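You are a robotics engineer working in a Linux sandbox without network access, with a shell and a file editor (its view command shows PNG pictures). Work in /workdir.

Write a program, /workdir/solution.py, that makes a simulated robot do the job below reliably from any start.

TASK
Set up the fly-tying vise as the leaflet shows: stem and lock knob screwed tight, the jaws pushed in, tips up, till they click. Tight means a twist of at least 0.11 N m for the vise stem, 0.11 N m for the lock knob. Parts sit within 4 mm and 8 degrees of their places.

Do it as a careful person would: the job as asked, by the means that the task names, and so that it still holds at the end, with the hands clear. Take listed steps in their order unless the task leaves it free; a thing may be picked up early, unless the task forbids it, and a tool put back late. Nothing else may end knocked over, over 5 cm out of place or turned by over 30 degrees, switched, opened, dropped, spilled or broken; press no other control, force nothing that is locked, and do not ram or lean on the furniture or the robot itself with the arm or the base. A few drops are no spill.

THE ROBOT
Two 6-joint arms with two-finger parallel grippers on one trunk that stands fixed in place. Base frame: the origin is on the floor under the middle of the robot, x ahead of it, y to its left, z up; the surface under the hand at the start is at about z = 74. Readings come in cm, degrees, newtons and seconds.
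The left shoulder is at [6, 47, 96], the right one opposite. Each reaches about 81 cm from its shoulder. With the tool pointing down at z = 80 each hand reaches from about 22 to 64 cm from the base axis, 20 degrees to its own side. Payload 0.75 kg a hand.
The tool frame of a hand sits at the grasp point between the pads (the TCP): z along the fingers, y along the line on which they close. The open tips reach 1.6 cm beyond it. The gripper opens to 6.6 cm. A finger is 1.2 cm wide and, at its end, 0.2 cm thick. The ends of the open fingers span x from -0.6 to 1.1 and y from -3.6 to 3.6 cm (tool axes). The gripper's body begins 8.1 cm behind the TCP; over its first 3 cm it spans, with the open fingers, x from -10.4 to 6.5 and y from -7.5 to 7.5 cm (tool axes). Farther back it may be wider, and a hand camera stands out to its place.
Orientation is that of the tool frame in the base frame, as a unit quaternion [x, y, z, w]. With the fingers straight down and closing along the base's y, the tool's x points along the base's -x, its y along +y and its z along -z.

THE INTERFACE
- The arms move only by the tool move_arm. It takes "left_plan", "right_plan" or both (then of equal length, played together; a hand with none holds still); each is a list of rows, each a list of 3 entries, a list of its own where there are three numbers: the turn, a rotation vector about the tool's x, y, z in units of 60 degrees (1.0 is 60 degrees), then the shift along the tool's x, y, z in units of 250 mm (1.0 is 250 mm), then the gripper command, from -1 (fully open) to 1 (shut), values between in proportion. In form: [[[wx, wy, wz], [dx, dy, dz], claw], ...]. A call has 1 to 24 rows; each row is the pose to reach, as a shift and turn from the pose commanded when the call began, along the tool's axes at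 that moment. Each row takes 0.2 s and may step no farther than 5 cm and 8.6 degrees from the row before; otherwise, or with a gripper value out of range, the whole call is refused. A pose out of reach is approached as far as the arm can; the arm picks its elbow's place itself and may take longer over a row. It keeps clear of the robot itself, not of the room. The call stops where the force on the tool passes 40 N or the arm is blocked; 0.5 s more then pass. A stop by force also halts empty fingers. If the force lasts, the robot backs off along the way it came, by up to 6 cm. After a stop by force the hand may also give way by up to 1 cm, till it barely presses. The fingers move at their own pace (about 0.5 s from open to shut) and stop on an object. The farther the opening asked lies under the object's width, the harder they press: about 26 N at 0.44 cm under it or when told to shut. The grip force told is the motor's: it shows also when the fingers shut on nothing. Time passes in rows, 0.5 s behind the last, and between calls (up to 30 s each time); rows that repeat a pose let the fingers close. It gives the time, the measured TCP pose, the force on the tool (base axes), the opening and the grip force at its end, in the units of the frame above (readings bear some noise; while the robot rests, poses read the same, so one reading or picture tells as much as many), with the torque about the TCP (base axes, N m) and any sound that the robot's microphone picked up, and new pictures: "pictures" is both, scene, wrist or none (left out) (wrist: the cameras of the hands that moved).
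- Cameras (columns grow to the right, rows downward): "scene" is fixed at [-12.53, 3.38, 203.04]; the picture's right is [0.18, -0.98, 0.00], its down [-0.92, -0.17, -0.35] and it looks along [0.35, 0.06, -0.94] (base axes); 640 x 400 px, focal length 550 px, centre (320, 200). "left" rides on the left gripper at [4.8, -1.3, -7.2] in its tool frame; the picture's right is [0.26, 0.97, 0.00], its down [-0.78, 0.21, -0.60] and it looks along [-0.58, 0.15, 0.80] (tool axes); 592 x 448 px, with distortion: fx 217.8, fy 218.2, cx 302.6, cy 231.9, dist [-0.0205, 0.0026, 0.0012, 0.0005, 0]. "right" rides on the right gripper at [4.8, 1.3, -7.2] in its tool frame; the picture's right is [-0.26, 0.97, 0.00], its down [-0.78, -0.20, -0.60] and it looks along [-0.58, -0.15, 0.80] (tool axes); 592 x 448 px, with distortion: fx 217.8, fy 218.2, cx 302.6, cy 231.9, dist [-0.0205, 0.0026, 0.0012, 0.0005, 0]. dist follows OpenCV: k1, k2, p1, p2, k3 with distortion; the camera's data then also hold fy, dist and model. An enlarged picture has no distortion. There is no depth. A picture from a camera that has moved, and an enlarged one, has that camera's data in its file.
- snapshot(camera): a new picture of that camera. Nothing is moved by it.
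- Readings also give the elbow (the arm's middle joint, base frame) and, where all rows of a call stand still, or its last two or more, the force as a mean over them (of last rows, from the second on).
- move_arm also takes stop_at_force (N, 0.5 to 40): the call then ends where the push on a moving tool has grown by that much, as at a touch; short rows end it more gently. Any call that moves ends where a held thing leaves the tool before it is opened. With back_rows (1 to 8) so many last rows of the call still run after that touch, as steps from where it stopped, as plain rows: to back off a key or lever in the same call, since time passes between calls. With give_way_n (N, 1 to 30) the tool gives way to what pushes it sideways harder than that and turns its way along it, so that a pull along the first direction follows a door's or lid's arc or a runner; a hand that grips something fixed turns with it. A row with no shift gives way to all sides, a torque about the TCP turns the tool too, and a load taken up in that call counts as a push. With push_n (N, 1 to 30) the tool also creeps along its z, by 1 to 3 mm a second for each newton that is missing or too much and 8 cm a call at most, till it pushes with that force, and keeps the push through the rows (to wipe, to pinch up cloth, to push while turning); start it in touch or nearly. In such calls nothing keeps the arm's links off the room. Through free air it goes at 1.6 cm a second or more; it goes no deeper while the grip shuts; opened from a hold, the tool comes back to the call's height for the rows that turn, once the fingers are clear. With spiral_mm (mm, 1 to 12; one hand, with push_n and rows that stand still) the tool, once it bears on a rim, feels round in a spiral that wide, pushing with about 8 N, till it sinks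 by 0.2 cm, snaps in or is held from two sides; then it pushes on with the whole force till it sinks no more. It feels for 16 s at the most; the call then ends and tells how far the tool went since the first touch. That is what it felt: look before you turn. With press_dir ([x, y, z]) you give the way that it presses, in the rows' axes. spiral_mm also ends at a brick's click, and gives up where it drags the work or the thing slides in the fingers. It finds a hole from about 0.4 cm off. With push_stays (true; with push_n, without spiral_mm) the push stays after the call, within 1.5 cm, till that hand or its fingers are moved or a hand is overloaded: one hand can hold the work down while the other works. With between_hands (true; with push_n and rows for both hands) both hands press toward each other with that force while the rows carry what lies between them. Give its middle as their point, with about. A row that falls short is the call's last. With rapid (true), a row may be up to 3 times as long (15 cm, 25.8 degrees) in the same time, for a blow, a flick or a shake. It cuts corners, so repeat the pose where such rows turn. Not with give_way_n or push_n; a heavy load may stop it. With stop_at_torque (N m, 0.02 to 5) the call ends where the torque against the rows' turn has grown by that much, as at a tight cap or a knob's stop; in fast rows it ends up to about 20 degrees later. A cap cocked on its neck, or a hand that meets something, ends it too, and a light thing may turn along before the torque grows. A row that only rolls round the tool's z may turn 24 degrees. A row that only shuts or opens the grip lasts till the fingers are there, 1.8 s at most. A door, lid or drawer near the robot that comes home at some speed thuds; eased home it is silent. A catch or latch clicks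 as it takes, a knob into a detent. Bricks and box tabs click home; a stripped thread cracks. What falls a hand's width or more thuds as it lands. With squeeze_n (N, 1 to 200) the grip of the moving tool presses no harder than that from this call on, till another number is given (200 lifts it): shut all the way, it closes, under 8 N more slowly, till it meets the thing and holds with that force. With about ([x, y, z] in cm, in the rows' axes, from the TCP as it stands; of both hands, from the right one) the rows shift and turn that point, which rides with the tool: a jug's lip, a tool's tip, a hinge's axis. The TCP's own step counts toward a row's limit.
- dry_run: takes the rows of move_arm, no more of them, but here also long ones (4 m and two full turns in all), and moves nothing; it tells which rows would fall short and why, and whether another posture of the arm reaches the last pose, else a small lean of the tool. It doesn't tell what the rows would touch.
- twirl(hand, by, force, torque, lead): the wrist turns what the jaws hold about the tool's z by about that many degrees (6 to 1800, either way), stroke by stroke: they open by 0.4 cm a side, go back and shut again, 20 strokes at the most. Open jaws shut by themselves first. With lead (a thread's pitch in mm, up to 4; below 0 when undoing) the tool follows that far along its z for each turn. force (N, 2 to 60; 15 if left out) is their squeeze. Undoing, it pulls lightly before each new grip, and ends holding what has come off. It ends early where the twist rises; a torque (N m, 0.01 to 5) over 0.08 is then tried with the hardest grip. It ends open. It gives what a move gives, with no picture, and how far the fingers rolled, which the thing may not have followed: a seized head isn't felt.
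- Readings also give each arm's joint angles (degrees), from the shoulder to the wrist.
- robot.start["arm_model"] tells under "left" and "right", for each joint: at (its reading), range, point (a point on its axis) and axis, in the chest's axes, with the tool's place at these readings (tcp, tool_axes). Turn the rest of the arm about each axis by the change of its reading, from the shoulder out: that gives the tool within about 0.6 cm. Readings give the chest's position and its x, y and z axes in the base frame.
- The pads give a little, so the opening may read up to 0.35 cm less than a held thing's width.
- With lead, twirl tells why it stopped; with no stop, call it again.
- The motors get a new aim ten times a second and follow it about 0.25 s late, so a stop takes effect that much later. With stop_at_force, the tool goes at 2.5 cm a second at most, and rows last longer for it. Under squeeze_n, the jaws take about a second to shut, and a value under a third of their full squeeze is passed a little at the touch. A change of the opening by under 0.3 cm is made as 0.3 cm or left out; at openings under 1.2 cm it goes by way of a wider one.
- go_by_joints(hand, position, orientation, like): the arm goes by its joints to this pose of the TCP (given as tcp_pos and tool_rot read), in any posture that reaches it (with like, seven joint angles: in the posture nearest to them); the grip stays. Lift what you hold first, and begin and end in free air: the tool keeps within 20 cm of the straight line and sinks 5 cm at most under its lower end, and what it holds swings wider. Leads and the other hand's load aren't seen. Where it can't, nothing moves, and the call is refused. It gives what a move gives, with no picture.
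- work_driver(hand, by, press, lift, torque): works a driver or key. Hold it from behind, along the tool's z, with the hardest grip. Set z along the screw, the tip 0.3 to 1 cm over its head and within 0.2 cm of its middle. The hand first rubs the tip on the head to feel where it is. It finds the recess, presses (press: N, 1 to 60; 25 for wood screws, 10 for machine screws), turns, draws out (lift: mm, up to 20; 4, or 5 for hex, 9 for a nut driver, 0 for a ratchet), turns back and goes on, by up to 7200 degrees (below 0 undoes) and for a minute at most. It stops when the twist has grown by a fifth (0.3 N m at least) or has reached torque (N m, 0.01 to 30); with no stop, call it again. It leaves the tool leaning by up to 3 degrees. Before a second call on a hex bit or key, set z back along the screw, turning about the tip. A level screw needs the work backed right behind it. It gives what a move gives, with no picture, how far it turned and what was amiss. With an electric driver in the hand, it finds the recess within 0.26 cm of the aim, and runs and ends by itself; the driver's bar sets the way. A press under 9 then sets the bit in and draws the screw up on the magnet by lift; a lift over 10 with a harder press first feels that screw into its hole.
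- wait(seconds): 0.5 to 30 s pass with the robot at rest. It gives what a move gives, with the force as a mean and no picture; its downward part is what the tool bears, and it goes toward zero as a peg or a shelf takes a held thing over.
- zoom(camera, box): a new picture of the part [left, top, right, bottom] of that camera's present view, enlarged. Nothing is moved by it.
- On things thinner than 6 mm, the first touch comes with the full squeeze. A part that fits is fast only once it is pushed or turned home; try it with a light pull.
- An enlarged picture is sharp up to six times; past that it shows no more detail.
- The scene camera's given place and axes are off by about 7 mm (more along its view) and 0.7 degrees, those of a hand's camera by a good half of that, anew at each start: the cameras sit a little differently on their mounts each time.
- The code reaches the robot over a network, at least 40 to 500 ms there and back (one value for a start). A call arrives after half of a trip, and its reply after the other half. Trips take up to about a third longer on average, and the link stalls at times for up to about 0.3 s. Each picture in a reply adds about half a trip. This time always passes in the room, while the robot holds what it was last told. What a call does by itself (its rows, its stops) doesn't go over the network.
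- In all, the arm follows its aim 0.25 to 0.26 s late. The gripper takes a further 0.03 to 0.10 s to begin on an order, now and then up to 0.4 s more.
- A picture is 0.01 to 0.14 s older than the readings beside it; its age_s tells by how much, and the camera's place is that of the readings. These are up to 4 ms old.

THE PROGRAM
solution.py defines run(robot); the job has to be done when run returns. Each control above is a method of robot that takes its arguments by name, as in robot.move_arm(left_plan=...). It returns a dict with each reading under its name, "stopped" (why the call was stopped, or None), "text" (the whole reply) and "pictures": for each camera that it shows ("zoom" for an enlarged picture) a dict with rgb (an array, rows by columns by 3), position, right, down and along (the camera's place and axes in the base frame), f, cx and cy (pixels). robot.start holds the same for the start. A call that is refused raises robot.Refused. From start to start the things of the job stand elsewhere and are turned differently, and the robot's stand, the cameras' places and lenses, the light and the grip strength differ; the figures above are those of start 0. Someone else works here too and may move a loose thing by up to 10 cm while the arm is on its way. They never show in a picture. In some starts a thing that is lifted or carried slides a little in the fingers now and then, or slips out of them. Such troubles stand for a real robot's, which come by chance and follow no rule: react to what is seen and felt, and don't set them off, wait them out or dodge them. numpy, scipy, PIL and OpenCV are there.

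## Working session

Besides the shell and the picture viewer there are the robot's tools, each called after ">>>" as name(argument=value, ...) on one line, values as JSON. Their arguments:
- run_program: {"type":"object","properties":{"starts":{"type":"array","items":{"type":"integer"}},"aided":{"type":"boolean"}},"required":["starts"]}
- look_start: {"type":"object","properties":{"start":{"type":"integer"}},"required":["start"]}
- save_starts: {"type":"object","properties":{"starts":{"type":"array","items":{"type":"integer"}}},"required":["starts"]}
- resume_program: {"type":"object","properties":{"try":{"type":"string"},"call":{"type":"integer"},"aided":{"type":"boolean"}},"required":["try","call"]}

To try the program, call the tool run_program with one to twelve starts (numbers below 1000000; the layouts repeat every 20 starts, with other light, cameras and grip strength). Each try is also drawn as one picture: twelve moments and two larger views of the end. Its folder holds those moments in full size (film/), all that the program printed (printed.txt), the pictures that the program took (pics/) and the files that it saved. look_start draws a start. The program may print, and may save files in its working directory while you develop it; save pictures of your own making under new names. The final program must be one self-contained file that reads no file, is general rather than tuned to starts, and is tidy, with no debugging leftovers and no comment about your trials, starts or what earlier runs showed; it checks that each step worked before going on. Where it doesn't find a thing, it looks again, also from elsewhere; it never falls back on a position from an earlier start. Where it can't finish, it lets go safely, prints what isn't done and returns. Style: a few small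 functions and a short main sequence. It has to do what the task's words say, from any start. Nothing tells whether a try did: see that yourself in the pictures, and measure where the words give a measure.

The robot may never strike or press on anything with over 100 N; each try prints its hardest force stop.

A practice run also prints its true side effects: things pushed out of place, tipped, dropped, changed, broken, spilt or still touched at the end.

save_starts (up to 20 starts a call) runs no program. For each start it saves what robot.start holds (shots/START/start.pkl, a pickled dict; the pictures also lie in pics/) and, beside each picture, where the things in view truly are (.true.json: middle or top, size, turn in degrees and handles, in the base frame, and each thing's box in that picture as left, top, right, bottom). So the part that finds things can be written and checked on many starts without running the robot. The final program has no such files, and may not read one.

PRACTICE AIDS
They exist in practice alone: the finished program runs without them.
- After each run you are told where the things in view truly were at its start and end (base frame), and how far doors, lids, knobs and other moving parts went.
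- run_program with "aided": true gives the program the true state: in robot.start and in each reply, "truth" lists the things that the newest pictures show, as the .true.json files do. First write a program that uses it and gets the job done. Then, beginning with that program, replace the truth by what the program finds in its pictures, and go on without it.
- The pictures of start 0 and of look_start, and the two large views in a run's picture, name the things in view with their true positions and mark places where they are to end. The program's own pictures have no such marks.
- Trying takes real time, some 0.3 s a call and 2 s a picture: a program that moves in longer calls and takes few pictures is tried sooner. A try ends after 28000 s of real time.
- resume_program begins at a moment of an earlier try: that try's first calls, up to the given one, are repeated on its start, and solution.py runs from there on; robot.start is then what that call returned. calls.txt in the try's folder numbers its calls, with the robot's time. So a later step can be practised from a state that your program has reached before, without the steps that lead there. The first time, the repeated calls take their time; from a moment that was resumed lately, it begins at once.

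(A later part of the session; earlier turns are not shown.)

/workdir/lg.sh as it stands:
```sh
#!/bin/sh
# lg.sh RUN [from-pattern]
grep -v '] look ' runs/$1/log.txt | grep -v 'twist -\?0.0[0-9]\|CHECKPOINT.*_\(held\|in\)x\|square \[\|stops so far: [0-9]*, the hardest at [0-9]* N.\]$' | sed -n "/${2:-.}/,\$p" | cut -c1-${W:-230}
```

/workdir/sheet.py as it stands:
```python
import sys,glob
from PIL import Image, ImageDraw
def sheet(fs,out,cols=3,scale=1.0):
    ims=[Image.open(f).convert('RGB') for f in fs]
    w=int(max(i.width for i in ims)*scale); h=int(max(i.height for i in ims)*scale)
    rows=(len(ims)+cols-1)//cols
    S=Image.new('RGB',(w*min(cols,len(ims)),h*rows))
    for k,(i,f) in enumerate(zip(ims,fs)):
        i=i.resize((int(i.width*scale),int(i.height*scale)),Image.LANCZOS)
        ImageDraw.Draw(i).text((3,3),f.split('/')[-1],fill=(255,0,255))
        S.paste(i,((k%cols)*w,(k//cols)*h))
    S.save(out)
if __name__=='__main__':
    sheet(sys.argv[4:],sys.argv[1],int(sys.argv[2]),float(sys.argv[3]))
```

```bash
cd /workdir; cat src/world.py src/find.py; cat exp/devlib.py
```

```text
# ---------------------------------------------------------------- what the robot believes

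def doubt(cm, degrees, cm_z=None, degrees_z=None):
    """Standard deviations for a twist."""
    return np.r_[cm, cm, cm if cm_z is None else cm_z,
                 np.radians([degrees, degrees, degrees if degrees_z is None else degrees_z])]


# How a thing may move unnoticed, by what it is in touch with.
STRAYS = {"table": doubt(0.35, 0, 0, 4), "pedestal": doubt(0.03, 0.4, 0.4, 6), "hand": np.array([0.2, 0.05, 0.2, 0.02, 0.1, 0.02])}


class Belief:
    """A Kalman filter over named poses and parameter vectors."""

    def __init__(self):
        self.value, self.span, self.cov = {}, {}, np.zeros((0, 0))

    def reset(self, name, value, spread):
        """Gives an entry a new value with these standard deviations, unrelated to all other entries."""
        if name not in self.span:
            self.span[name] = slice(len(self.cov), len(self.cov) + len(spread))
            self.cov = np.pad(self.cov, (0, len(spread)))
        self.value[name] = value
        self.cov[self.span[name]] = self.cov[:, self.span[name]] = 0
        self.loosen(name, spread)

    def loosen(self, name, spread, pivot=None, own_axes=False):
        """Adds doubt to an entry; a pose may have turned about a pivot in its parent's frame."""
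        root = np.kron(np.eye(2), self.value[name][:3, :3]) * spread if own_axes else np.diag(spread)
        if pivot is not None:
            root[:3, 3:] = np.cross(root[3:, 3:], self.value[name][:3, 3] - pivot).T
        self.cov[self.span[name], self.span[name]] += root @ root.T

    def moved(self, step):
        return {name: nudge(v, step[self.span[name]]) if v.ndim == 2 else v + step[self.span[name]]
                for name, v in self.value.items()}

    def slope(self, pose_of, names):
        """How the twist of a pose worked out from the named entries changes with all entries."""
        now, slope = pose_of(self.value), np.zeros((6, len(self.cov)))
        for name in names:
            v, span = self.value[name], self.span[name]
            for k, step in enumerate(np.eye(span.stop - span.start) * 1e-4):
                changed = {**self.value, name: nudge(v, step) if v.ndim == 2 else v + step}
                slope[:, span.start + k] = offset(now, pose_of(changed)) / 1e-4
        return slope

    def root(self):
        powers, ways = np.linalg.eigh(self.cov)
        return ways * np.sqrt(np.maximum(powers, 0))

    def fork(self):
        twin = copy.copy(self)
        twin.__dict__ = {key: copy.copy(item) for key, item in self.__dict__.items()}
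        return twin


class World(Belief):
    """The poses of all things and the errors of both arms, kept up to date from pictures."""

    def __init__(self):
        super().__init__()
        self.parent, self.joints, self.shapes, self.fastened = {"table": None}, {}, dict(SHAPES), set()
        self.reset("table", shift(z=TABLE_HEIGHT), doubt(0, 0, 0.2))

    def add_hand(self, side, mount):
        self.reset(side, np.zeros(6), np.zeros(6))
        self.reset(side + " errors", np.zeros(12), [1.5, 2.0, 2.0, 3.5, 2.5, 3.0, 0, 0.5, 0.7, 2.0, 2.0, 0])
        self.reset(side + " camera", mount, doubt(0.3, 0.45))
        self.parent[side + " camera"] = side

    def hand_read(self, side, joints, gap):
        """Takes a new reading; what the error model misses is allowed to change with the distance moved."""
        keep = np.exp(-np.abs(joints - self.joints.get(side, np.inf)).max() / 25)
        self.value[side] = self.value[side] * keep
        self.cov[self.span[side]] *= keep
        self.cov[:, self.span[side]] *= keep
        self.loosen(side, doubt(0.2, 0.4) * np.sqrt(1 - keep ** 2))
        self.joints[side], self.shapes[side] = joints, fingers(round(gap, 2)) + HAND_BODY[:3]

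    def joint_errors(self, side, joints, value=None):
        errors = (value or self.value)[side + " errors"]
        return errors[:6] + errors[6:] * leverage(side, joints)

    def pose(self, name, value=None):
        value = value or self.value
        if name in self.joints:
            joints = self.joints[name]
            return nudge(hand_pose(name, joints + self.joint_errors(name, joints, value)), value[name])
        return self.pose(self.parent[name], value) @ value[name] if self.parent[name] else value[name]

    def chain(self, name):
        """The entries that a pose depends on."""
        if name in self.joints:
            return {name, name + " errors"}
        return {name} | (self.chain(self.parent[name]) if self.parent[name] else set())

    def put(self, name, pose, spread, parent="table", pivot=None):
        """Says where a thing is (base frame), how well that is known, and what it moves with from now on."""
        back = inv(self.pose(parent))
        self.reset(name, back @ pose, np.zeros(6))
        self.loosen(name, spread, None if pivot is None else apply(back, pivot))
        self.parent[name] = parent

    def attach(self, name, parent, source=None):
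        """Lets a thing, or a new copy of the source's pose, move with another from now on."""
        if source:
            self.reset(name, np.eye(4), np.zeros(6))
        shared = np.eye(len(self.cov))
        self.value[name], shared[self.span[name]] = self.relative(source or name, parent)
        self.parent[name], self.cov = parent, shared @ self.cov @ shared.T

    def things(self):
        return [name for name in self.shapes if self.knows(name)]

    def knows(self, name):
        return name in (None, *self.joints) or name in self.parent and self.knows(self.parent[name])

    def riders(self, name):
        """The things that move with this one."""
        return [other for other in self.things() if other != name and name in self.chain(other)]

    def obstacles(self, ignored):
        return [(self.pose(name), self.shapes[name]) for name in self.things() if name not in ignored]

    def height_at(self, spot):
        """The height of what a thing would rest on at this spot."""
        tops = [top for name, top in (("stem board", BOARD), ("jaws board", BOARD), ("pedestal", PLATE))
                if name in self.parent
                and SHAPES[name][0].gap(apply(inv(self.pose(name)), spot) * [1, 1, 0] + 0.4 * Z) < 0]
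        return self.pose("table")[2, 3] + max(tops, default=0)

    def scene(self, picture, value=None):
        """All things as that camera sees them."""
        eye = inv(self.pose(picture.eye, value))
        return {name: (eye @ self.pose(name, value), self.shapes[name]) for name in self.things()} | picture.hands

    def keep(self, picture, name):
        """Lets a picture be used after the hands have moved on."""
        picture.hands = {side: seen for side, seen in self.scene(picture).items() if side in self.joints}
        self.attach(name, "table", picture.eye)
        picture.eye = name

    def outline(self, picture, name, value=None):
        scene = self.scene(picture, value)
        return Outline(picture, *scene[name], scene.values(), 250)

    def relative(self, name, parent):
        """The pose of one thing in another's frame, and how it changes with all entries."""
        def pose_of(value):
            return inv(self.pose(parent, value)) @ self.pose(name, value)
        return pose_of(self.value), self.slope(pose_of, self.chain(name) | self.chain(parent))

    def tie(self, picture, name):
        """A thing put where a picture shows it shares that camera's errors along the table."""
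        slopes = (self.outline(picture, name).slopes() @ self.relative(name, picture.eye)[1]).reshape(-1, len(self.cov))
        own, shared = self.span[name].start + np.array([0, 1, 5]), np.eye(len(self.cov))
        shared[own] = 2 * shared[own] - np.linalg.lstsq(slopes[:, own], slopes, rcond=None)[0]
        self.cov = shared @ self.cov @ shared.T

    def fit(self, picture, name, worst=0.45):
        """Fits a thing to a picture just taken, and learns from it if it fits. Gives the misfit, None if out of view."""
        outline, root = self.outline(picture, name), self.root()
        if len(outline.points) < 15:
            return None
        slope = self.relative(name, picture.eye)[1] @ root
        steps = search(outline.thinned(120), slope, np.random.default_rng(0))
        for reach in (7, 4, 3):
            outline = self.outline(picture, name, self.moved(root @ steps))
            if len(outline.points) < 15:
                return None
            step, left = refine(outline, slope, steps, reach)
            steps = steps + step
        misfit = outline.misfit(outline.pixels + outline.slopes() @ slope @ step, 1.5) + 0.004 * steps @ steps
        if misfit < worst:
            self.value, self.cov = self.moved(root @ steps), root @ left @ root.T
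        return misfit

    def track(self, picture, name):
        """Like fit, but also tries whether the thing has slipped or been pushed. Tells whether it fitted."""
        parent, trials = self.parent[name], []
        for stray in 0, 1, 3:
            trial = self.fork()
            trial.loosen(name, stray * STRAYS.get(parent, STRAYS["hand"]), np.zeros(3) if parent in HANDED else None)
            trial.loosen(picture.side, stray * doubt(0.25, 0.4) * (parent != picture.side))
            misfit = trial.fit(picture, name)
            if misfit is not None and misfit < 0.45:
                trials.append((misfit + 0.05 * np.sqrt(stray), trial))
                if misfit < 0.12 + 0.2 * stray:
                    break
        if trials:
            self.__dict__ = min(trials, key=lambda trial: trial[0])[1].__dict__
        return bool(trials)
# ---------------------------------------------------------------- finding things

ANY_WAY = range(0, 360, 15)
# For each thing: the ways it may rest, how far it may lean there, and which ways it may point.
RESTS = {"pedestal": ([UPRIGHT], 0, ANY_WAY), "stem board": ([UPRIGHT], 0, ANY_WAY),
         "jaws board": ([UPRIGHT], 0, range(0, 180, 15)), "leaflet": ([UPRIGHT], 0, range(-48, 49, 8)),
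         "head": ([UPRIGHT, UPSIDE_DOWN, ON_SIDE[1]], 2, ANY_WAY), "jaws": ([shift(z=1), UPRIGHT, *ON_SIDE], 2, ANY_WAY),
         "dish": ([UPRIGHT, UPSIDE_DOWN], 3, ANY_WAY), "cradle": ([turn(Y, 3), *ON_SIDE], 4, ANY_WAY),
         "sleeve": ([UPRIGHT, LYING], 6, ANY_WAY), "knob": ([UPRIGHT, UPSIDE_DOWN, LYING], 14, ANY_WAY),
         "stem": ([shift(z=0.2), turn(Y, 92)], 1.5, ANY_WAY)}
ROUND = ("sleeve", "knob", "stem")


def blobs(world, picture, name):
    """Patches of a thing's paint that known things don't explain: how badly sized each is, and its ray."""
    solid, eye = SHAPES[name][name == "stem"], world.pose(picture.eye)
    mask = np.uint8(picture.paints == PAINTS.index(solid.paint.replace("steel", "white")))
    for pose, pieces in world.scene(picture).values():
        for piece in pieces:
            seen = apply(pose, piece.points)
            if piece.paint not in {None, "brown", "green"} - {solid.paint} and seen[:, 2].min() > 1:
                rim = cv2.convexHull(picture.pixels(seen).astype(np.int32))
                cv2.polylines(cv2.fillConvexPoly(mask, rim, 0), [rim], True, 0, 5)
    _, _, sizes, middles = cv2.connectedComponentsWithStats(cv2.morphologyEx(mask, cv2.MORPH_OPEN, np.ones((3, 3))))
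    for box, middle in zip(sizes[1:], middles[1:]):
        ray = picture.ray(middle)
        depth = (world.pose("table")[2, 3] + solid.centre[2] - eye[2, 3]) / (eye[2, :3] @ ray)
        share = box[4] * (depth / picture.f) ** 2 * norm(ray) ** -1 / (solid.hull.area / 4)
        spot, cut = apply(eye, depth * ray), not picture.inside(np.array([box[:2], box[:2] + box[2:4]]), 0).all()
        if depth > 0 and 18 < spot[0] < 90 and -45 < spot[1] < 65 and 0.12 < share < 4:
            yield abs(np.log(share)) + 0.5 * cut + depth / 60, picture, spot


def guesses(world, name, picture, spot):
    """Rough poses for a thing seen at a spot, each with its misfit."""
    eye, solids, (rests, _, yaws) = world.pose(picture.eye), SHAPES[name], RESTS[name]
    key, ray = solids[name == "stem"], spot - eye[:3, 3]
    reach = np.linspace(-0.5, 0.5, 11) * key.radius
    shifts = np.array(list(itertools.product(reach, reach, [0])))
    blockers = [(pose, pieces[:4]) for pose, pieces in [world.scene(picture)[picture.side]]]
    for rest in rests:
        rest = shift(z=world.height_at(spot) - (CORNERS[name] @ rest[2, :3]).min()) @ rest
        middle = apply(rest, key.centre)
        at = eye[:3, 3] + ray * (middle[2] - eye[2, 3]) / ray[2]
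        for yaw in [0] if name in ROUND and abs(rest[2, 2]) > 0.9 else yaws:
            pose = frame(at) @ turn(Z, yaw) @ frame(-middle) @ rest
            outline = Outline(picture, inv(eye) @ pose, solids, blockers, 70).thinned(70)
            if outline.shown > 0.25:
                cm = 0.05 * key.radius + 0.1 * norm(apply(eye, outline.points) - at, axis=1)
                moved = picture.pixels(outline.points + (shifts @ eye[:3, :3])[:, None])
                misfits = outline.misfit(moved, cm * picture.f / outline.points[:, 2])
                yield misfits.min(), picture, frame(shifts[misfits.argmin()]) @ pose, at


def evidence(world, pictures, name):
    """Fits a thing to each of the pictures that shows it. Gives how much they speak for it."""
    total = 0
    for picture in pictures:
        shown = world.outline(picture, name).shown
        misfit = world.fit(picture, name) if shown > 0.25 else None
        total += 0 if misfit is None else shown * max(0.45 - misfit, -0.25)
        if total < 0 and picture is pictures[0] and world.parent[name] == "table":
            break
    return total


def trials_on_table(world, pictures, name):
    """Tries the likeliest poses of a thing that lies about. Gives each outcome with how much speaks for it."""
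    spots, trials, lean, size = [], [], RESTS[name][1], SHAPES[name][0].radius
    for _, picture, spot in sorted((b for p in pictures for b in blobs(world, p, name)), key=lambda b: b[0]):
        if sum(norm(spot - other) < 2 + size for _, other in spots) < 2 + (name == "leaflet"):
            spots.append((picture, spot))
    rough = sorted((guess for spot in spots[:7] for guess in guesses(world, name, *spot)), key=lambda guess: guess[0])
    for _, picture, pose, pivot in rough[:14]:
        if len(trials) < 6 and not any(support > 0.3 and distance(pose, trial.pose(name)) < 2.5 for support, trial in trials):
            trial = world.fork()
            trial.put(name, pose, doubt(0.25 + 0.1 * size, lean, 0.3 * (lean > 0), 7), pivot=pivot)
            trial.tie(picture, name)
            support = evidence(trial, sorted(pictures, key=lambda p: p is not picture), name)
            afloat = max(abs((trial.pose(name) - pose)[2, 3]) - 0.6, 0)
            trials.append((support * (0.8 if pose[2, 2] < -0.5 else 1) - afloat / 2, trial))
    return trials


def trials_on_vise(world, pictures, name):
    """Like trials_on_table, for a part that may be on the vise."""
    (place, way, run), rough, trials = PLACES[name], [], []
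    scenes = [world.scene(picture) for picture in pictures]
    for short in np.arange(0, run, 0.7):
        for pose in spun(place @ frame(-way * short), [0] if name in ROUND or name == "jaws" else range(0, 360, 12)):
            outlines = [Outline(picture, scene[HOSTS[name]][0] @ pose, SHAPES[name], [scene[picture.side]], 70)
                        for picture, scene in zip(pictures, scenes)]
            support = sum(0.6 - o.misfit(o.pixels, 0.4 * o.scales) for o in outlines if o.shown > 0.4)
            rough.append((support + 0.1 * (short == 0), world.pose(HOSTS[name]) @ pose))
    for _, pose in sorted(rough, key=lambda guess: -guess[0])[:4]:
        trial = world.fork()
        trial.put(name, pose, doubt(0.3 if name == "jaws" else 0.05, 1.5, 0.3, 6), "pedestal")
        trials.append((evidence(trial, pictures, name), trial))
    return trials


def discover(world, pictures, name, searches=(trials_on_table,)):
    """Looks for a thing all over some pictures, and learns its pose if it is found. Tells whether it was."""
    blank = world.fork()
    blank.parent.pop(name, None)
    trials = [trial for search_for in searches for trial in search_for(blank, pictures, name)]
    support, best = max(trials, key=lambda trial: trial[0], default=(0, None))
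    log('discover', name, [round(float(s), 2) for s, _ in trials], best and (best.parent[name], err(np.eye(4), best.pose(name))), truth(name))  #dev
    if support > 0.12:
        world.__dict__ = best.__dict__
    return support > 0.12


def take_stock(world, pictures, on_vise=None):
    """Checks the things on the table against some pictures, and looks for those that are missing."""
    for name in sorted(RESTS, key=lambda name: name == on_vise):
        if name not in world.parent:
            mounted = name == on_vise and world.knows(HOSTS.get(name, ""))
            discover(world, pictures, name, [trials_on_table] + [trials_on_vise] * mounted)
        elif world.parent[name] == "table":
            trial, showing = world.fork(), [p for p in pictures if world.outline(p, name).shown > 0.6]
            trial.loosen(name, STRAYS["table"])
            if showing and evidence(trial, showing, name) < 0.08:
                discover(world, pictures, name)
import pickle, time, sys, os
np.set_printoptions(precision=2, suppress=True, linewidth=200)
T0=time.time(); CALLS=[0]; LAST={}
def log(*a): 
    with open('log.txt','a') as f: print('[%d %.0fs]'%(CALLS[0],LAST.get('time_s',0)),*a,file=f)
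class Logged:
    def __init__(self,robot): self._r=robot; self.start=robot.start; self.Refused=robot.Refused; LAST.update(robot.start)
    def __getattr__(self,name):
        def call(**k):
            CALLS[0]+=1
            r=getattr(self._r,name)(**k); LAST.update(r); TRUE.update(truth(*NAMES.values()))
            if name not in('zoom',):
                known=('time_s','left_','right_','chest')
                extra=[l for l in r['text'].split('\n') if not l.startswith(known) and 'joints allow' not in l and 'stops so far' not in l and not l.startswith('truth')]
                if r.get('stopped') or extra: log('   !',name,r.get('stopped'),extra)
            return r
        return call
NAMES={'vise pedestal':'pedestal','vise stem board':'stem board','vise jaws board':'jaws board','leaflet':'leaflet','clippings dish':'dish','spacer sleeve':'sleeve','bobbin cradle':'cradle','rotary head':'head','vise stem':'stem','lock knob':'knob','vise jaws':'jaws'}
def truth(*names):
    T=LAST.get('truth') or []
    if isinstance(T,dict): T=T.get('things',[])
    return {NAMES.get(t['name']):(t['centre'],t.get('yaw'),t.get('tilt')) for t in T if NAMES.get(t['name']) in names}
def draw(W,pic,k=1.5):
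    im=cv2.resize(pic.rgb,None,fx=k,fy=k,interpolation=cv2.INTER_CUBIC)
    for n in W.things():
        if any(s.paint for s in W.shapes[n]):
            for u in W.outline(pic,n).pixels: cv2.circle(im,tuple(int(x) for x in np.round((u+0.5)*k-0.5)),1,(255,0,0),-1)
    return im
_look,_picture,_fit=Arm.look,Arm.picture,World.fit; FITS={}; PIC=[None]
def picture(self,points):
    PIC[0]=_picture(self,points); return PIC[0]
def fit(self,picture,name,worst=0.45):
    r=_fit(self,picture,name,worst)
    if r is not None: FITS[name]=FITS.get(name,'')+' %.2f'%r
    return r
def state(W): return dict(W.__dict__,shapes=None)
def look(self,name,*spots,**k):
    FITS.clear(); W=self.world; before=inv(self.pose)@W.pose(name); keep=copy.deepcopy(state(W)); r=_look(self,name,*spots,**k); p=PIC[0]
    log('look',self.side,name,' |'.join(k+v for k,v in FITS.items()),'moved',offset(before,inv(self.pose)@W.pose(name))*np.repeat([1,57.3],3))
    cv2.imwrite('L%03d_%s_%s.jpg'%(CALLS[0],self.side[0],name),draw(W,p)[...,::-1])
    pickle.dump((keep,state(W),{a.side:a.gap for a in (self,self.other)},self.side,self.wood,dict(rgb=p.rgb,f=p.f,cx=p.centre[0]+.5,cy=p.centre[1]+.5)),open('L%03d.pkl'%CALLS[0],'wb'))
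    return r
Arm.look,Arm.picture,World.fit=look,picture,fit
def checkpoint(arms,tag):
    log('CHECKPOINT',tag)
    pickle.dump((CALLS[0],state(arms[0].world),[{k:v for k,v in a.__dict__.items() if k not in('robot','world','other','latest')} for a in arms]),open('ck_%s.pkl'%tag,'wb'))
def restore(robot,path):
    CALLS[0],w,aa=pickle.load(open(path,'rb')); W=World(); W.__dict__.update(w,shapes=dict(SHAPES)); arms=[Arm.__new__(Arm) for _ in aa]
    for a,d,o in zip(arms,aa,arms[::-1]): a.__dict__.update(d,robot=robot,world=W,other=o); W.hand_read(a.side,a.joints,a.gap)
    return arms
def setup(robot):
    W=World(); arms=[Arm(robot,W,s) for s in HANDED]; arms[0].other,arms[1].other=arms[::-1]
    return arms
def err(a,b): return offset(a,b)*np.repeat([1,57.3],3)
def rel(W,n,p='pedestal'): return err(np.eye(4),inv(W.pose(p))@W.pose(n))

TRUE={}
def true_rel(*names):
    """truth of parts in the true pedestal frame (centre, yaw, tilt)"""
    if 'pedestal' not in TRUE: return ''
    c,yaw,_=TRUE['pedestal']; P=frame([c[0],c[1],74])@turn(Z,yaw+PYAW)@shift(-4); out=' TRUE ped (%.1f %.1f %.1f; %s)'%(*c,yaw)
    for n in names:
        if n in TRUE and n!='pedestal': out+=' %s %s yaw %s tilt %s'%(n,apply(inv(P),TRUE[n][0]),None if TRUE[n][1] is None else round(wrap(TRUE[n][1]-yaw-PYAW)),TRUE[n][2])
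    return out
PYAW=180
REC=[]; _play=Arm.play
def play(self,commands):
    r=_play(self,commands)
    if not r['stopped']: REC.append((self.side,self.aim.copy(),self.joints.copy(),r[self.side+'_contact_force'],r[self.side+'_wrist_torque']))
    return r
Arm.play=play
def dump(): pickle.dump(REC,open('rec.pkl','wb'))
```

```bash
cd /workdir
W=220 ./lg.sh 034_start4 | grep -v 'CHECKPOINT\|discover \(leaf\|stem b\|jaws b\)\|guide \|press \|peck ' | tail -n +9
```

```text
[20 35s] plan stem right 1.00 [-0.04  0.16  6.61] tilt 34
[27 45s] grip stem 1.09 [3.99 0.44 5.33]
[57 91s] straddle [ 0.05 -0.06 -0.03 -0.19 -0.13  0.05] [ 0.01 -0.01 -0.09  0.14  0.03 -0.04]  TRUE ped (40.6 4.6 75.4; 167.0) stem [-0.  -0.  11.1] yaw -94 tilt 0
[93 144s] turn 1426 twist 0.14 idle 0.02 lag -0.9 gap 0.70 z 92.97
[94 145s] turn 1430 twist 0.14 idle 0.02 lag -0.7 gap 0.70 z 92.97
[95 146s] turn 1434 twist 0.21 idle 0.02 lag -0.8 gap 0.70 z 92.97
[96 147s] turn 1438 twist 0.22 idle 0.02 lag -0.7 gap 0.70 z 92.96
[97 148s] hand yaw 1.0
[103 157s] tight stem False True [ 0.01 -0.01  1.77 -0.1   0.05 -0.61]  TRUE ped (40.5 4.6 75.4; 168.0) stem [ 0.02 -0.03 10.6 ] yaw -91 tilt 0 head [  7.7  -15.47   1.9 ] yaw 99 tilt 90 dish [ 0.54 26.36  1.8 ] yaw -49 
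[103 157s] plan dish left 2.44 [-0.37 -0.1   1.84] tilt -12
[111 171s] grip dish 2.05 [-0.09  0.02  1.8 ]
[132 204s] TROUBLE the dish has not stayed where it was laid
[141 222s] discover dish [0.75, 0.74, 0.73, 0.72] ('pedestal', array([ 37.06,   5.64,  78.61,   0.41,   2.18, -12.02])) {'dish': ([40.3, 4.6, 79.5], 168.0, 2)}
[141 222s] plan sleeve right 2.09 [-1.15  0.    4.2 ] tilt 90
[151 243s] grip sleeve 1.66 [4.16 0.06 1.16]
[172 278s] lay sleeve [ 0.01 -0.01 -0.04  0.23  0.09  0.05] [-3.5, -6.5, 3.8]  TRUE ped (40.5 4.6 75.4; 168.0) sleeve [-0.    0.07  9.9 ] yaw 90 tilt 180
[176 282s] laid sleeve [ 0.02  0.   -0.05  0.27 -0.23 -0.35]  TRUE ped (40.5 4.6 75.4; 168.0) sleeve [ 0.02 -0.03  9.9 ] yaw 90 tilt 180
[176 282s] plan cradle left 0.99 [-0.27  0.27  1.84] tilt -12
[184 300s] grip cradle 2.05 [-0.02 -0.05  1.73]
[204 332s] lay cradle [ 0.04 -0.   -0.15 -0.26 -0.51  0.42] [0.0, 0.8, 8.0]  TRUE ped (40.5 4.6 75.4; 168.0) cradle [ 3.98 -4.71 15.6 ] yaw 130 tilt 1
[208 338s] laid cradle [-0.07 -0.08 -0.03 -0.69  1.9   0.4 ]  TRUE ped (40.5 4.6 75.4; 168.0) cradle [ 3.98 -4.71 15.3 ] yaw 130 tilt 2
[208 338s] plan head right 2.65 [-0.45  0.    1.99] tilt 50
[217 356s] grip head 2.34 [1.39 0.26 1.55]
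[239 395s] wiggle head [-0.03 -0.02  1.11 -0.34  0.97 -0.09] [2.6 7.1 1.9]  TRUE ped (40.5 4.6 75.4; 167.0) head [-0.39 -1.42 18.6 ] yaw 177 tilt 86
[244 403s] wiggle head [-0.13 -0.04  0.19 -0.65  0.92  4.91] [2.9 8.7 0.1]  TRUE ped (40.5 4.6 75.4; 167.0) head [-0.39 -1.42 17.4 ] yaw -1 tilt 90
[248 406s] lay head [-0.06  0.07  0.11  0.37 -0.82  4.71] [-0.2, 2.1, 0.5]  TRUE ped (40.5 4.6 75.4; 167.0) head [-0.29 -1.4  17.4 ] yaw -149 tilt 89
[251 409s] lay head [-0.1   0.09  0.27  0.51 -0.62  1.41] [-1.2, 1.9, 7.7]  TRUE ped (40.5 4.6 75.4; 167.0) head [-0.41 -1.33 17.5 ] yaw -143 tilt 90
[254 414s] lay head [0.03 0.05 0.07 0.46 0.25 0.52] [1.9, 0.8, 3.3]  TRUE ped (40.5 4.6 75.4; 167.0) head [-0.51 -1.35 17.5 ] yaw -79 tilt 90
[258 418s] laid head [ 0.02  0.24 -0.05  0.58 -0.02  3.24]  TRUE ped (40.5 4.6 75.4; 167.0) head [-0.41 -1.33 17.4 ] yaw -12 tilt 90
[258 418s] plan knob right 2.03 [-0.73  0.19  1.89] tilt 50
[263 435s] TROUBLE the knob is not where it was
[271 444s] discover jaws [-0.04, -0.11, -0.01, -0.04, -0.1, -0.01] ('table', array([51.9 , 29.02, 75.61, 52.39, 90.74, 90.74])) {'jaws': ([49.2, 32.1, 77.2], 101.0, 90)}
[271 444s] discover knob [1.19, 0.19, 0.19, 0.61, 0.55, 0.64, -0.75] ('table', array([ 39.46, -23.61,  73.89,  13.5 ,   1.4 ,  -2.82])) {'knob': ([38.9, -24.4, 74.9], 76.0, 11)}
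[271 444s] plan knob right 4.69 [0.   0.65 1.97] tilt -24
[278 456s]    ! move_arm stopped in row 4 (right hand): the force on the tool passed its limit at 42 N (the readings are from after the stop); the commanded pose is now the measured one ['stopped in row 4 (right hand): t
[278 456s] TROUBLE the right arm was stopped: stopped in row 4 (right hand): the force on the tool passed its limit at 42 N (the readings are from after the stop); the commanded pose is now the measured one
[288 466s] discover jaws [-0.02, -0.24, -0.25, -0.02, -0.02, -0.12] ('table', array([ 53.91,  33.12,  74.8 ,  41.77, 100.85, 100.85])) {'jaws': ([49.2, 32.1, 77.2], 101.0, 90)}
[288 466s] discover knob [0.97, 0.15, 0.55, 0.6, 0.54, -0.01, -0.25] ('table', array([ 39.66, -24.06,  73.9 ,  -4.03,  -3.28,  -2.74])) {'knob': ([38.9, -24.4, 74.9], 77.0, 11)}
[288 466s] plan knob right 2.68 [ 0.26 -0.98  1.59] tilt -50
[299 488s] grip knob 2.3 [-0.45 -0.27  2.24]
[329 539s] straddle [ 0.04  0.02 -0.01 -0.    0.2  -0.02] [-0.03  0.16 -0.05  0.08 -0.1  -0.37]  TRUE ped (40.5 4.6 75.4; 167.0) knob [-0.  -0.  19.9] yaw 83 tilt 0
[382 619s] turn 2168 twist 0.12 idle 0.01 lag -0.8 gap 2.27 z 94.72
[383 620s] turn 2172 twist 0.14 idle 0.01 lag -0.7 gap 2.27 z 94.72
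[384 621s] turn 2176 twist 0.23 idle 0.01 lag -0.7 gap 2.27 z 94.72
[385 622s] hand yaw -16.1
[391 630s] tight knob False True [  0.01  -0.02  18.55  -0.04   0.01 -16.86]  TRUE ped (40.5 4.5 75.4; 168.0) knob [-0.1   0.05 19.3 ] yaw 66 tilt 0 head [-0.44 -1.25 17.4 ] yaw -46 tilt 90 dish [ 3.71 -0.06  5.6 ] yaw 1
[391 630s] plan jaws left 1.53 [3.47 0.   1.08] tilt -12
[399 642s] grip jaws 1.54 [-3.54 -0.02  0.2 ]
[415 666s] slide [ 0.33 -0.02  0.02 -0.07  1.37 -0.51] [ 6.4 -3.6 -5.7]  TRUE ped (40.5 4.5 75.4; 168.0) jaws [ 6.51 -0.28 17.9 ] yaw -35 tilt 91
[415 666s] steady cradle right 1.63 [ 0.48 -0.13  1.2 ] tilt 90
[419 673s]    ! move_arm stopped in row 1 (right hand): the force on the tool passed its limit at 41 N (the readings are from after the stop); the commanded pose is now the measured one ['stopped in row 1 (right hand): t
[419 673s] TROUBLE the right arm was stopped: stopped in row 1 (right hand): the force on the tool passed its limit at 41 N (the readings are from after the stop); the commanded pose is now the measured one
[430 692s] discover jaws [0.29, 0.32, 0.29] ('pedestal', array([ 38.8 ,   4.95,  91.52,  -0.62,   1.91, -12.63])) {'jaws': ([42.8, 4.0, 91.9], -12.0, 91)}
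[430 692s] plan jaws left 1.31 [3.86 0.   1.17] tilt 12
[441 712s] grip jaws 1.54 [4.12 0.04 0.53]
[441 712s] steady cradle right 1.66 [ 0.48 -0.13  1.2 ] tilt 90
[447 721s] TROUBLE the cradle is not where it was
[458 740s] discover jaws [0.29, 0.28, -0.16] ('pedestal', array([ 38.88,   5.07,  91.39,  -1.62,   0.68, -12.12])) {'jaws': ([42.8, 4.0, 91.9], -13.0, 91)}
[458 740s] plan jaws left 1.25 [3.86 0.   1.17] tilt 12
[466 753s] grip jaws 1.54 [ 4.01 -0.05  0.19]
[466 753s] steady sleeve right 1.05 [ 0.02 -0.08  4.18] tilt 66
[485 783s]    ! move_arm None ['heard: snap']
[502 811s] discover dish [0.45, 0.43, 0.48, -0.3] ('pedestal', array([ 37.  ,   5.63,  78.67,   0.42,   0.43, -11.05])) {'dish': ([40.2, 4.6, 79.6], 168.0, 1)}
[502 811s] review dish [-0.04 -0.02  0.03  0.37  0.47  0.7 ]  TRUE ped (40.4 4.5 75.4; 168.0) dish [3.78 0.06 5.6 ] yaw -180 tilt 1
[506 823s] discover cradle [0.11, 0.11, 0.1, -0.12] ('pedestal', array([36.92,  5.77, 87.35,  0.06,  2.46,  7.82])) {'cradle': ([42.6, 6.2, 89.4], -172.0, 2)}
[506 823s] review cradle [-0.01 -0.05 -0.01 -0.63  2.15 17.14]  TRUE ped (40.4 4.5 75.4; 168.0) cradle [ 5.8   2.12 15.4 ] yaw -160 tilt 2
[506 823s] plan cradle left 1.17 [-0.78  0.45  0.8 ] tilt -90
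[515 845s] grip cradle 2.05 [-0.78  0.09  0.77]
[519 851s] lay cradle [ 0.03  0.02  0.04 -0.34 -0.49 16.05] [-1.3, 2.5, 3.2]  TRUE ped (40.4 4.5 75.4; 168.0) cradle [ 5.02 -3.36 15.6 ] yaw 146 tilt 1
[522 856s] lay cradle [ 0.02  0.01  0.05 -0.31 -0.81 -0.26] [-3.2, 1.8, 6.1]  TRUE ped (40.4 4.5 75.4; 168.0) cradle [ 3.86 -4.63 15.7 ] yaw 129 tilt 1
[526 861s] laid cradle [-0.06  0.04  0.02 -0.14  2.13 -0.65]  TRUE ped (40.4 4.5 75.4; 168.0) cradle [ 3.88 -4.73 15.3 ] yaw 129 tilt 2
[528 871s] END  TRUE ped (40.4 4.5 75.4; 168.0) stem [-0.    0.07 10.6 ] yaw -89 tilt 0 dish [ 3.8  -0.04  5.6 ] yaw 179 tilt 0 sleeve [-0.    0.07  9.9 ] yaw 86 tilt 180 cradle [ 3.88 -4.73 15.3 ] yaw 129 tilt 2 head [-
```

View /workdir/runs/034_start4/film.png

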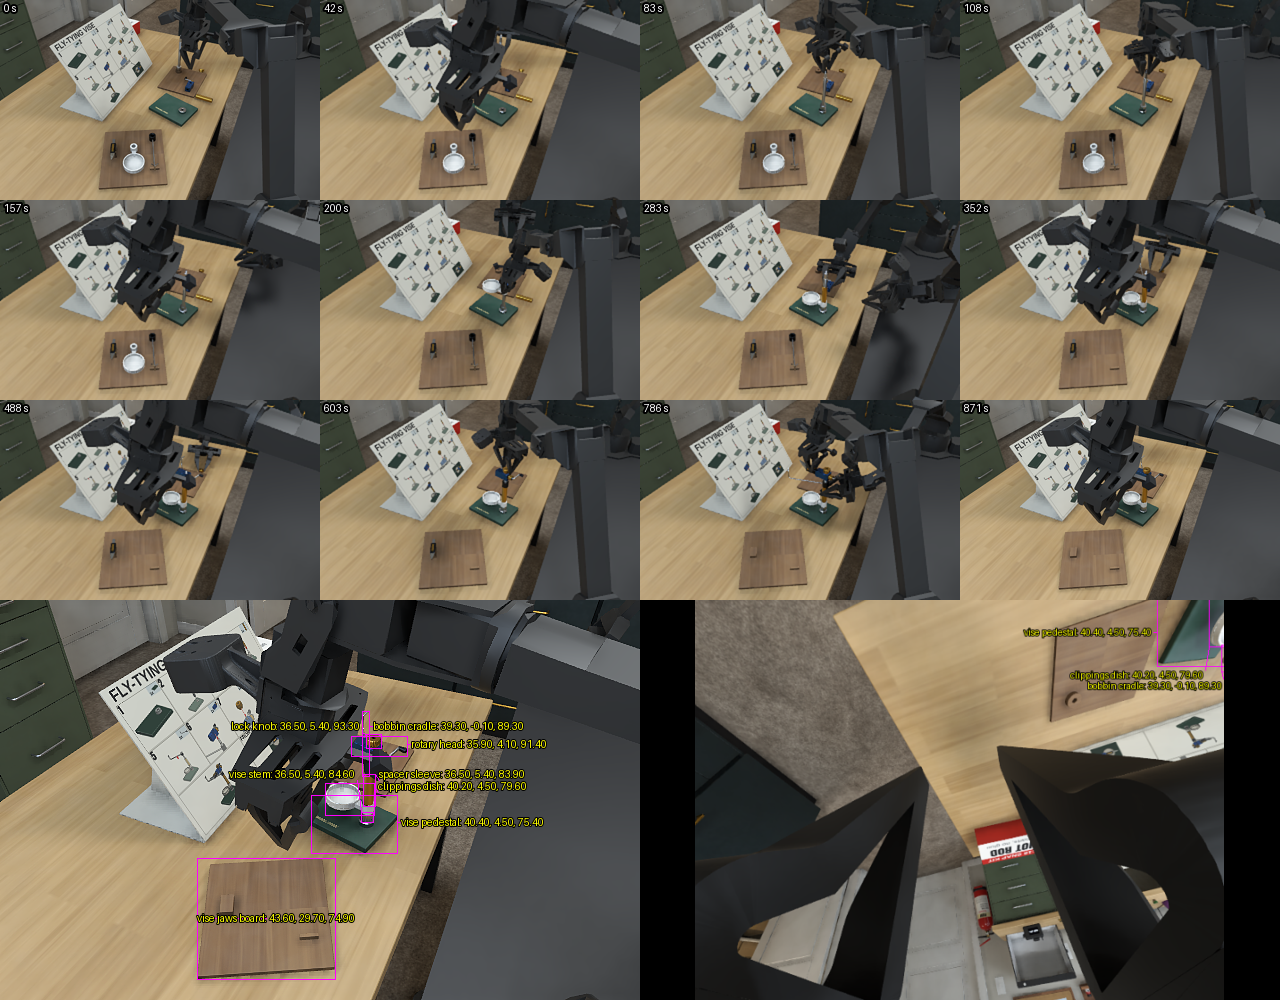

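```bash
cd /workdir; grep -n '^\[\(25[89]\|26[0-3]\|27[1-8]\|41[5-9]\|44[1-7]\|50[3-9]\|51[0-9]\) ' runs/034_start4/log.txt | cut -c1-260
```

```text
172:[258 418s] look right head head 0.25 0.26 |pedestal -0.22 |stem board 0.17 |dish 0.28 |cradle 0.50 |sleeve 0.62 |knob 0.55 moved [-0.21  0.13  0.15  0.14 -0.79 -1.22]
173:[258 418s] laid head [ 0.02  0.24 -0.05  0.58 -0.02  3.24]  TRUE ped (40.5 4.6 75.4; 167.0) head [-0.41 -1.33 17.4 ] yaw -12 tilt 90
174:[258 418s] CHECKPOINT head_3
175:[258 418s] CHECKPOINT knob_1
176:[258 418s] plan knob right 2.03 [-0.73  0.19  1.89] tilt 50
177:[263 435s] look right knob knob 0.74 0.64 0.58 |stem board 0.59 moved [ 0.18 -0.1  -0.15  0.2   0.22 -0.01]
178:[263 435s] TROUBLE the knob is not where it was
179:[271 444s] discover jaws [-0.04, -0.11, -0.01, -0.04, -0.1, -0.01] ('table', array([51.9 , 29.02, 75.61, 52.39, 90.74, 90.74])) {'jaws': ([49.2, 32.1, 77.2], 101.0, 90)}
180:[271 444s] discover knob [1.19, 0.19, 0.19, 0.61, 0.55, 0.64, -0.75] ('table', array([ 39.46, -23.61,  73.89,  13.5 ,   1.4 ,  -2.82])) {'knob': ([38.9, -24.4, 74.9], 76.0, 11)}
181:[271 444s] CHECKPOINT knob_3
182:[271 444s] plan knob right 4.69 [0.   0.65 1.97] tilt -24
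183:[274 451s] look right knob knob 0.26 0.22 |stem board 0.43 moved [ 0.18 -0.41  0.37  2.22 -1.38  3.04]
184:[276 453s] look right knob knob 0.19 0.20 |stem board 0.62 moved [ 0.06 -0.06 -0.12  0.    0.49 -0.44]
185:[278 456s]    ! move_arm stopped in row 4 (right hand): the force on the tool passed its limit at 42 N (the readings are from after the stop); the commanded pose is now the measured one ['stopped in row 4 (right hand): the force on the tool passed its limi
186:[278 456s] TROUBLE the right arm was stopped: stopped in row 4 (right hand): the force on the tool passed its limit at 42 N (the readings are from after the stop); the commanded pose is now the measured one
249:[415 666s] look left jaws jaws 0.05 |head 0.23 0.21 moved [ 0.01 -0.02 -0.03 -0.06 -0.11 -0.06]
250:[415 666s] slide [ 0.33 -0.02  0.02 -0.07  1.37 -0.51] [ 6.4 -3.6 -5.7]  TRUE ped (40.5 4.5 75.4; 168.0) jaws [ 6.51 -0.28 17.9 ] yaw -35 tilt 91
251:[415 666s] steady cradle right 1.63 [ 0.48 -0.13  1.2 ] tilt 90
252:[419 673s]    ! move_arm stopped in row 1 (right hand): the force on the tool passed its limit at 41 N (the readings are from after the stop); the commanded pose is now the measured one ['stopped in row 1 (right hand): the force on the tool passed its limi
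253:[419 673s] TROUBLE the right arm was stopped: stopped in row 1 (right hand): the force on the tool passed its limit at 41 N (the readings are from after the stop); the commanded pose is now the measured one
261:[441 712s] grip jaws 1.54 [4.12 0.04 0.53]
262:[441 712s] steady cradle right 1.66 [ 0.48 -0.13  1.2 ] tilt 90
263:[444 719s] look right cradle cradle 0.62 0.19 |head 0.19 |sleeve 0.15 |knob 0.56 moved [ -0.25  -0.28   0.26 -16.89   0.4   -0.2 ]
264:[446 721s] look right cradle cradle 0.83 0.70 0.48 |head 0.14 |jaws 0.63 |sleeve 0.16 |knob 0.49 moved [-0.09 -0.08  0.04  0.05  0.03 -0.15]
265:[447 721s] look right pedestal jaws board 0.49 |head 0.23 |cradle 0.85 |sleeve -0.06 |knob 0.48 moved [ 0.01 -0.07 -0.08 -0.21  0.17 -0.31]
266:[447 721s] TROUBLE the cradle is not where it was
296:[505 823s] look left pedestal pedestal 0.04 moved [-0.03  0.02  0.06 -0.01  0.06 -0.1 ]
297:[506 823s] look right pedestal pedestal 0.35 0.34 0.35 |stem 0.51 0.47 0.77 moved [-0.04  0.33  0.71  0.    0.14  0.16]
298:[506 823s] discover cradle [0.11, 0.11, 0.1, -0.12] ('pedestal', array([36.92,  5.77, 87.35,  0.06,  2.46,  7.82])) {'cradle': ([42.6, 6.2, 89.4], -172.0, 2)}
299:[506 823s] review cradle [-0.01 -0.05 -0.01 -0.63  2.15 17.14]  TRUE ped (40.4 4.5 75.4; 168.0) cradle [ 5.8   2.12 15.4 ] yaw -160 tilt 2
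300:[506 823s] CHECKPOINT cradle_1
301:[506 823s] plan cradle left 1.17 [-0.78  0.45  0.8 ] tilt -90
302:[511 840s] look left cradle cradle 0.47 0.44 0.47 |stem board 0.14 |head 0.37 |jaws 0.20 |sleeve 0.16 |knob 0.09 moved [ 0.06  0.08  0.04  2.37 -0.21 -0.62]
303:[513 842s] look left cradle cradle 0.46 0.53 0.42 |stem board 0.36 |head 0.21 |jaws 0.23 |sleeve -0.01 |knob 0.10 moved [ 0.07 -0.09  0.21 -0.36  1.63 -0.35]
304:[515 845s] grip cradle 2.05 [-0.78  0.09  0.77]
305:[516 848s] guide cradle [ 0.03  0.14 -0.   -0.09 -0.76 -0.19] [-1.6  0.3  3.4]
306:[518 851s] look right cradle cradle 0.49 0.24 |pedestal 0.15 0.09 |stem board 0.11 |jaws board 0.46 |head 0.31 |jaws 0.43 |dish 0.12 |sleeve 0.03 |knob 0.35 |stem 0.48 moved [ -0.17  -0.07   0.29 -11.3   -0.36 -10.58]
307:[519 851s] look left cradle cradle 0.22 0.21 |pedestal 0.24 0.20 |stem board 0.06 |head 0.22 |jaws 0.15 |dish 0.29 |sleeve 0.01 |knob -0.04 moved [ 0.04 -0.33 -0.56 -1.2  -0.01 -0.25]
308:[519 851s] lay cradle [ 0.03  0.02  0.04 -0.34 -0.49 16.05] [-1.3, 2.5, 3.2]  TRUE ped (40.4 4.5 75.4; 168.0) cradle [ 5.02 -3.36 15.6 ] yaw 146 tilt 1
```

```bash
cd /workdir; d=runs/034_start4; python3 sheet.py s1.jpg 4 0.45 $d/L263_r_knob.jpg $d/L274_r_knob.jpg $d/L276_r_knob.jpg $d/L415_l_jaws.jpg $d/L444_r_cradle.jpg $d/L446_r_cradle.jpg $d/L505_l_pedestal.jpg $d/L506_r_pedestal.jpg $d/L511_l_cradle.jpg $d/L513_l_cradle.jpg $d/L518_r_cradle.jpg $d/L519_l_cradle.jpg; sed -n '1,3p;275,279p;416,422p' $d/calls.txt | cut -c1-300; ls $d/film
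```

```text
1 1.8 s move_arm
2 2.9 s move_arm
3 3.0 s zoom
275 452.9 s move_arm
276 453.0 s zoom
277 454.7 s move_arm
278 455.9 s move_arm
279 456.7 s move_arm
416 669.4 s move_arm
417 671.0 s move_arm
418 671.8 s move_arm
419 672.9 s move_arm
420 673.7 s move_arm
421 674.5 s move_arm
422 675.4 s move_arm
00_0s.png
01_42s.png
02_83s.png
03_108s.png
04_157s.png
05_200s.png
06_283s.png
07_352s.png
08_488s.png
09_603s.png
10_786s.png
11_871s.png
```

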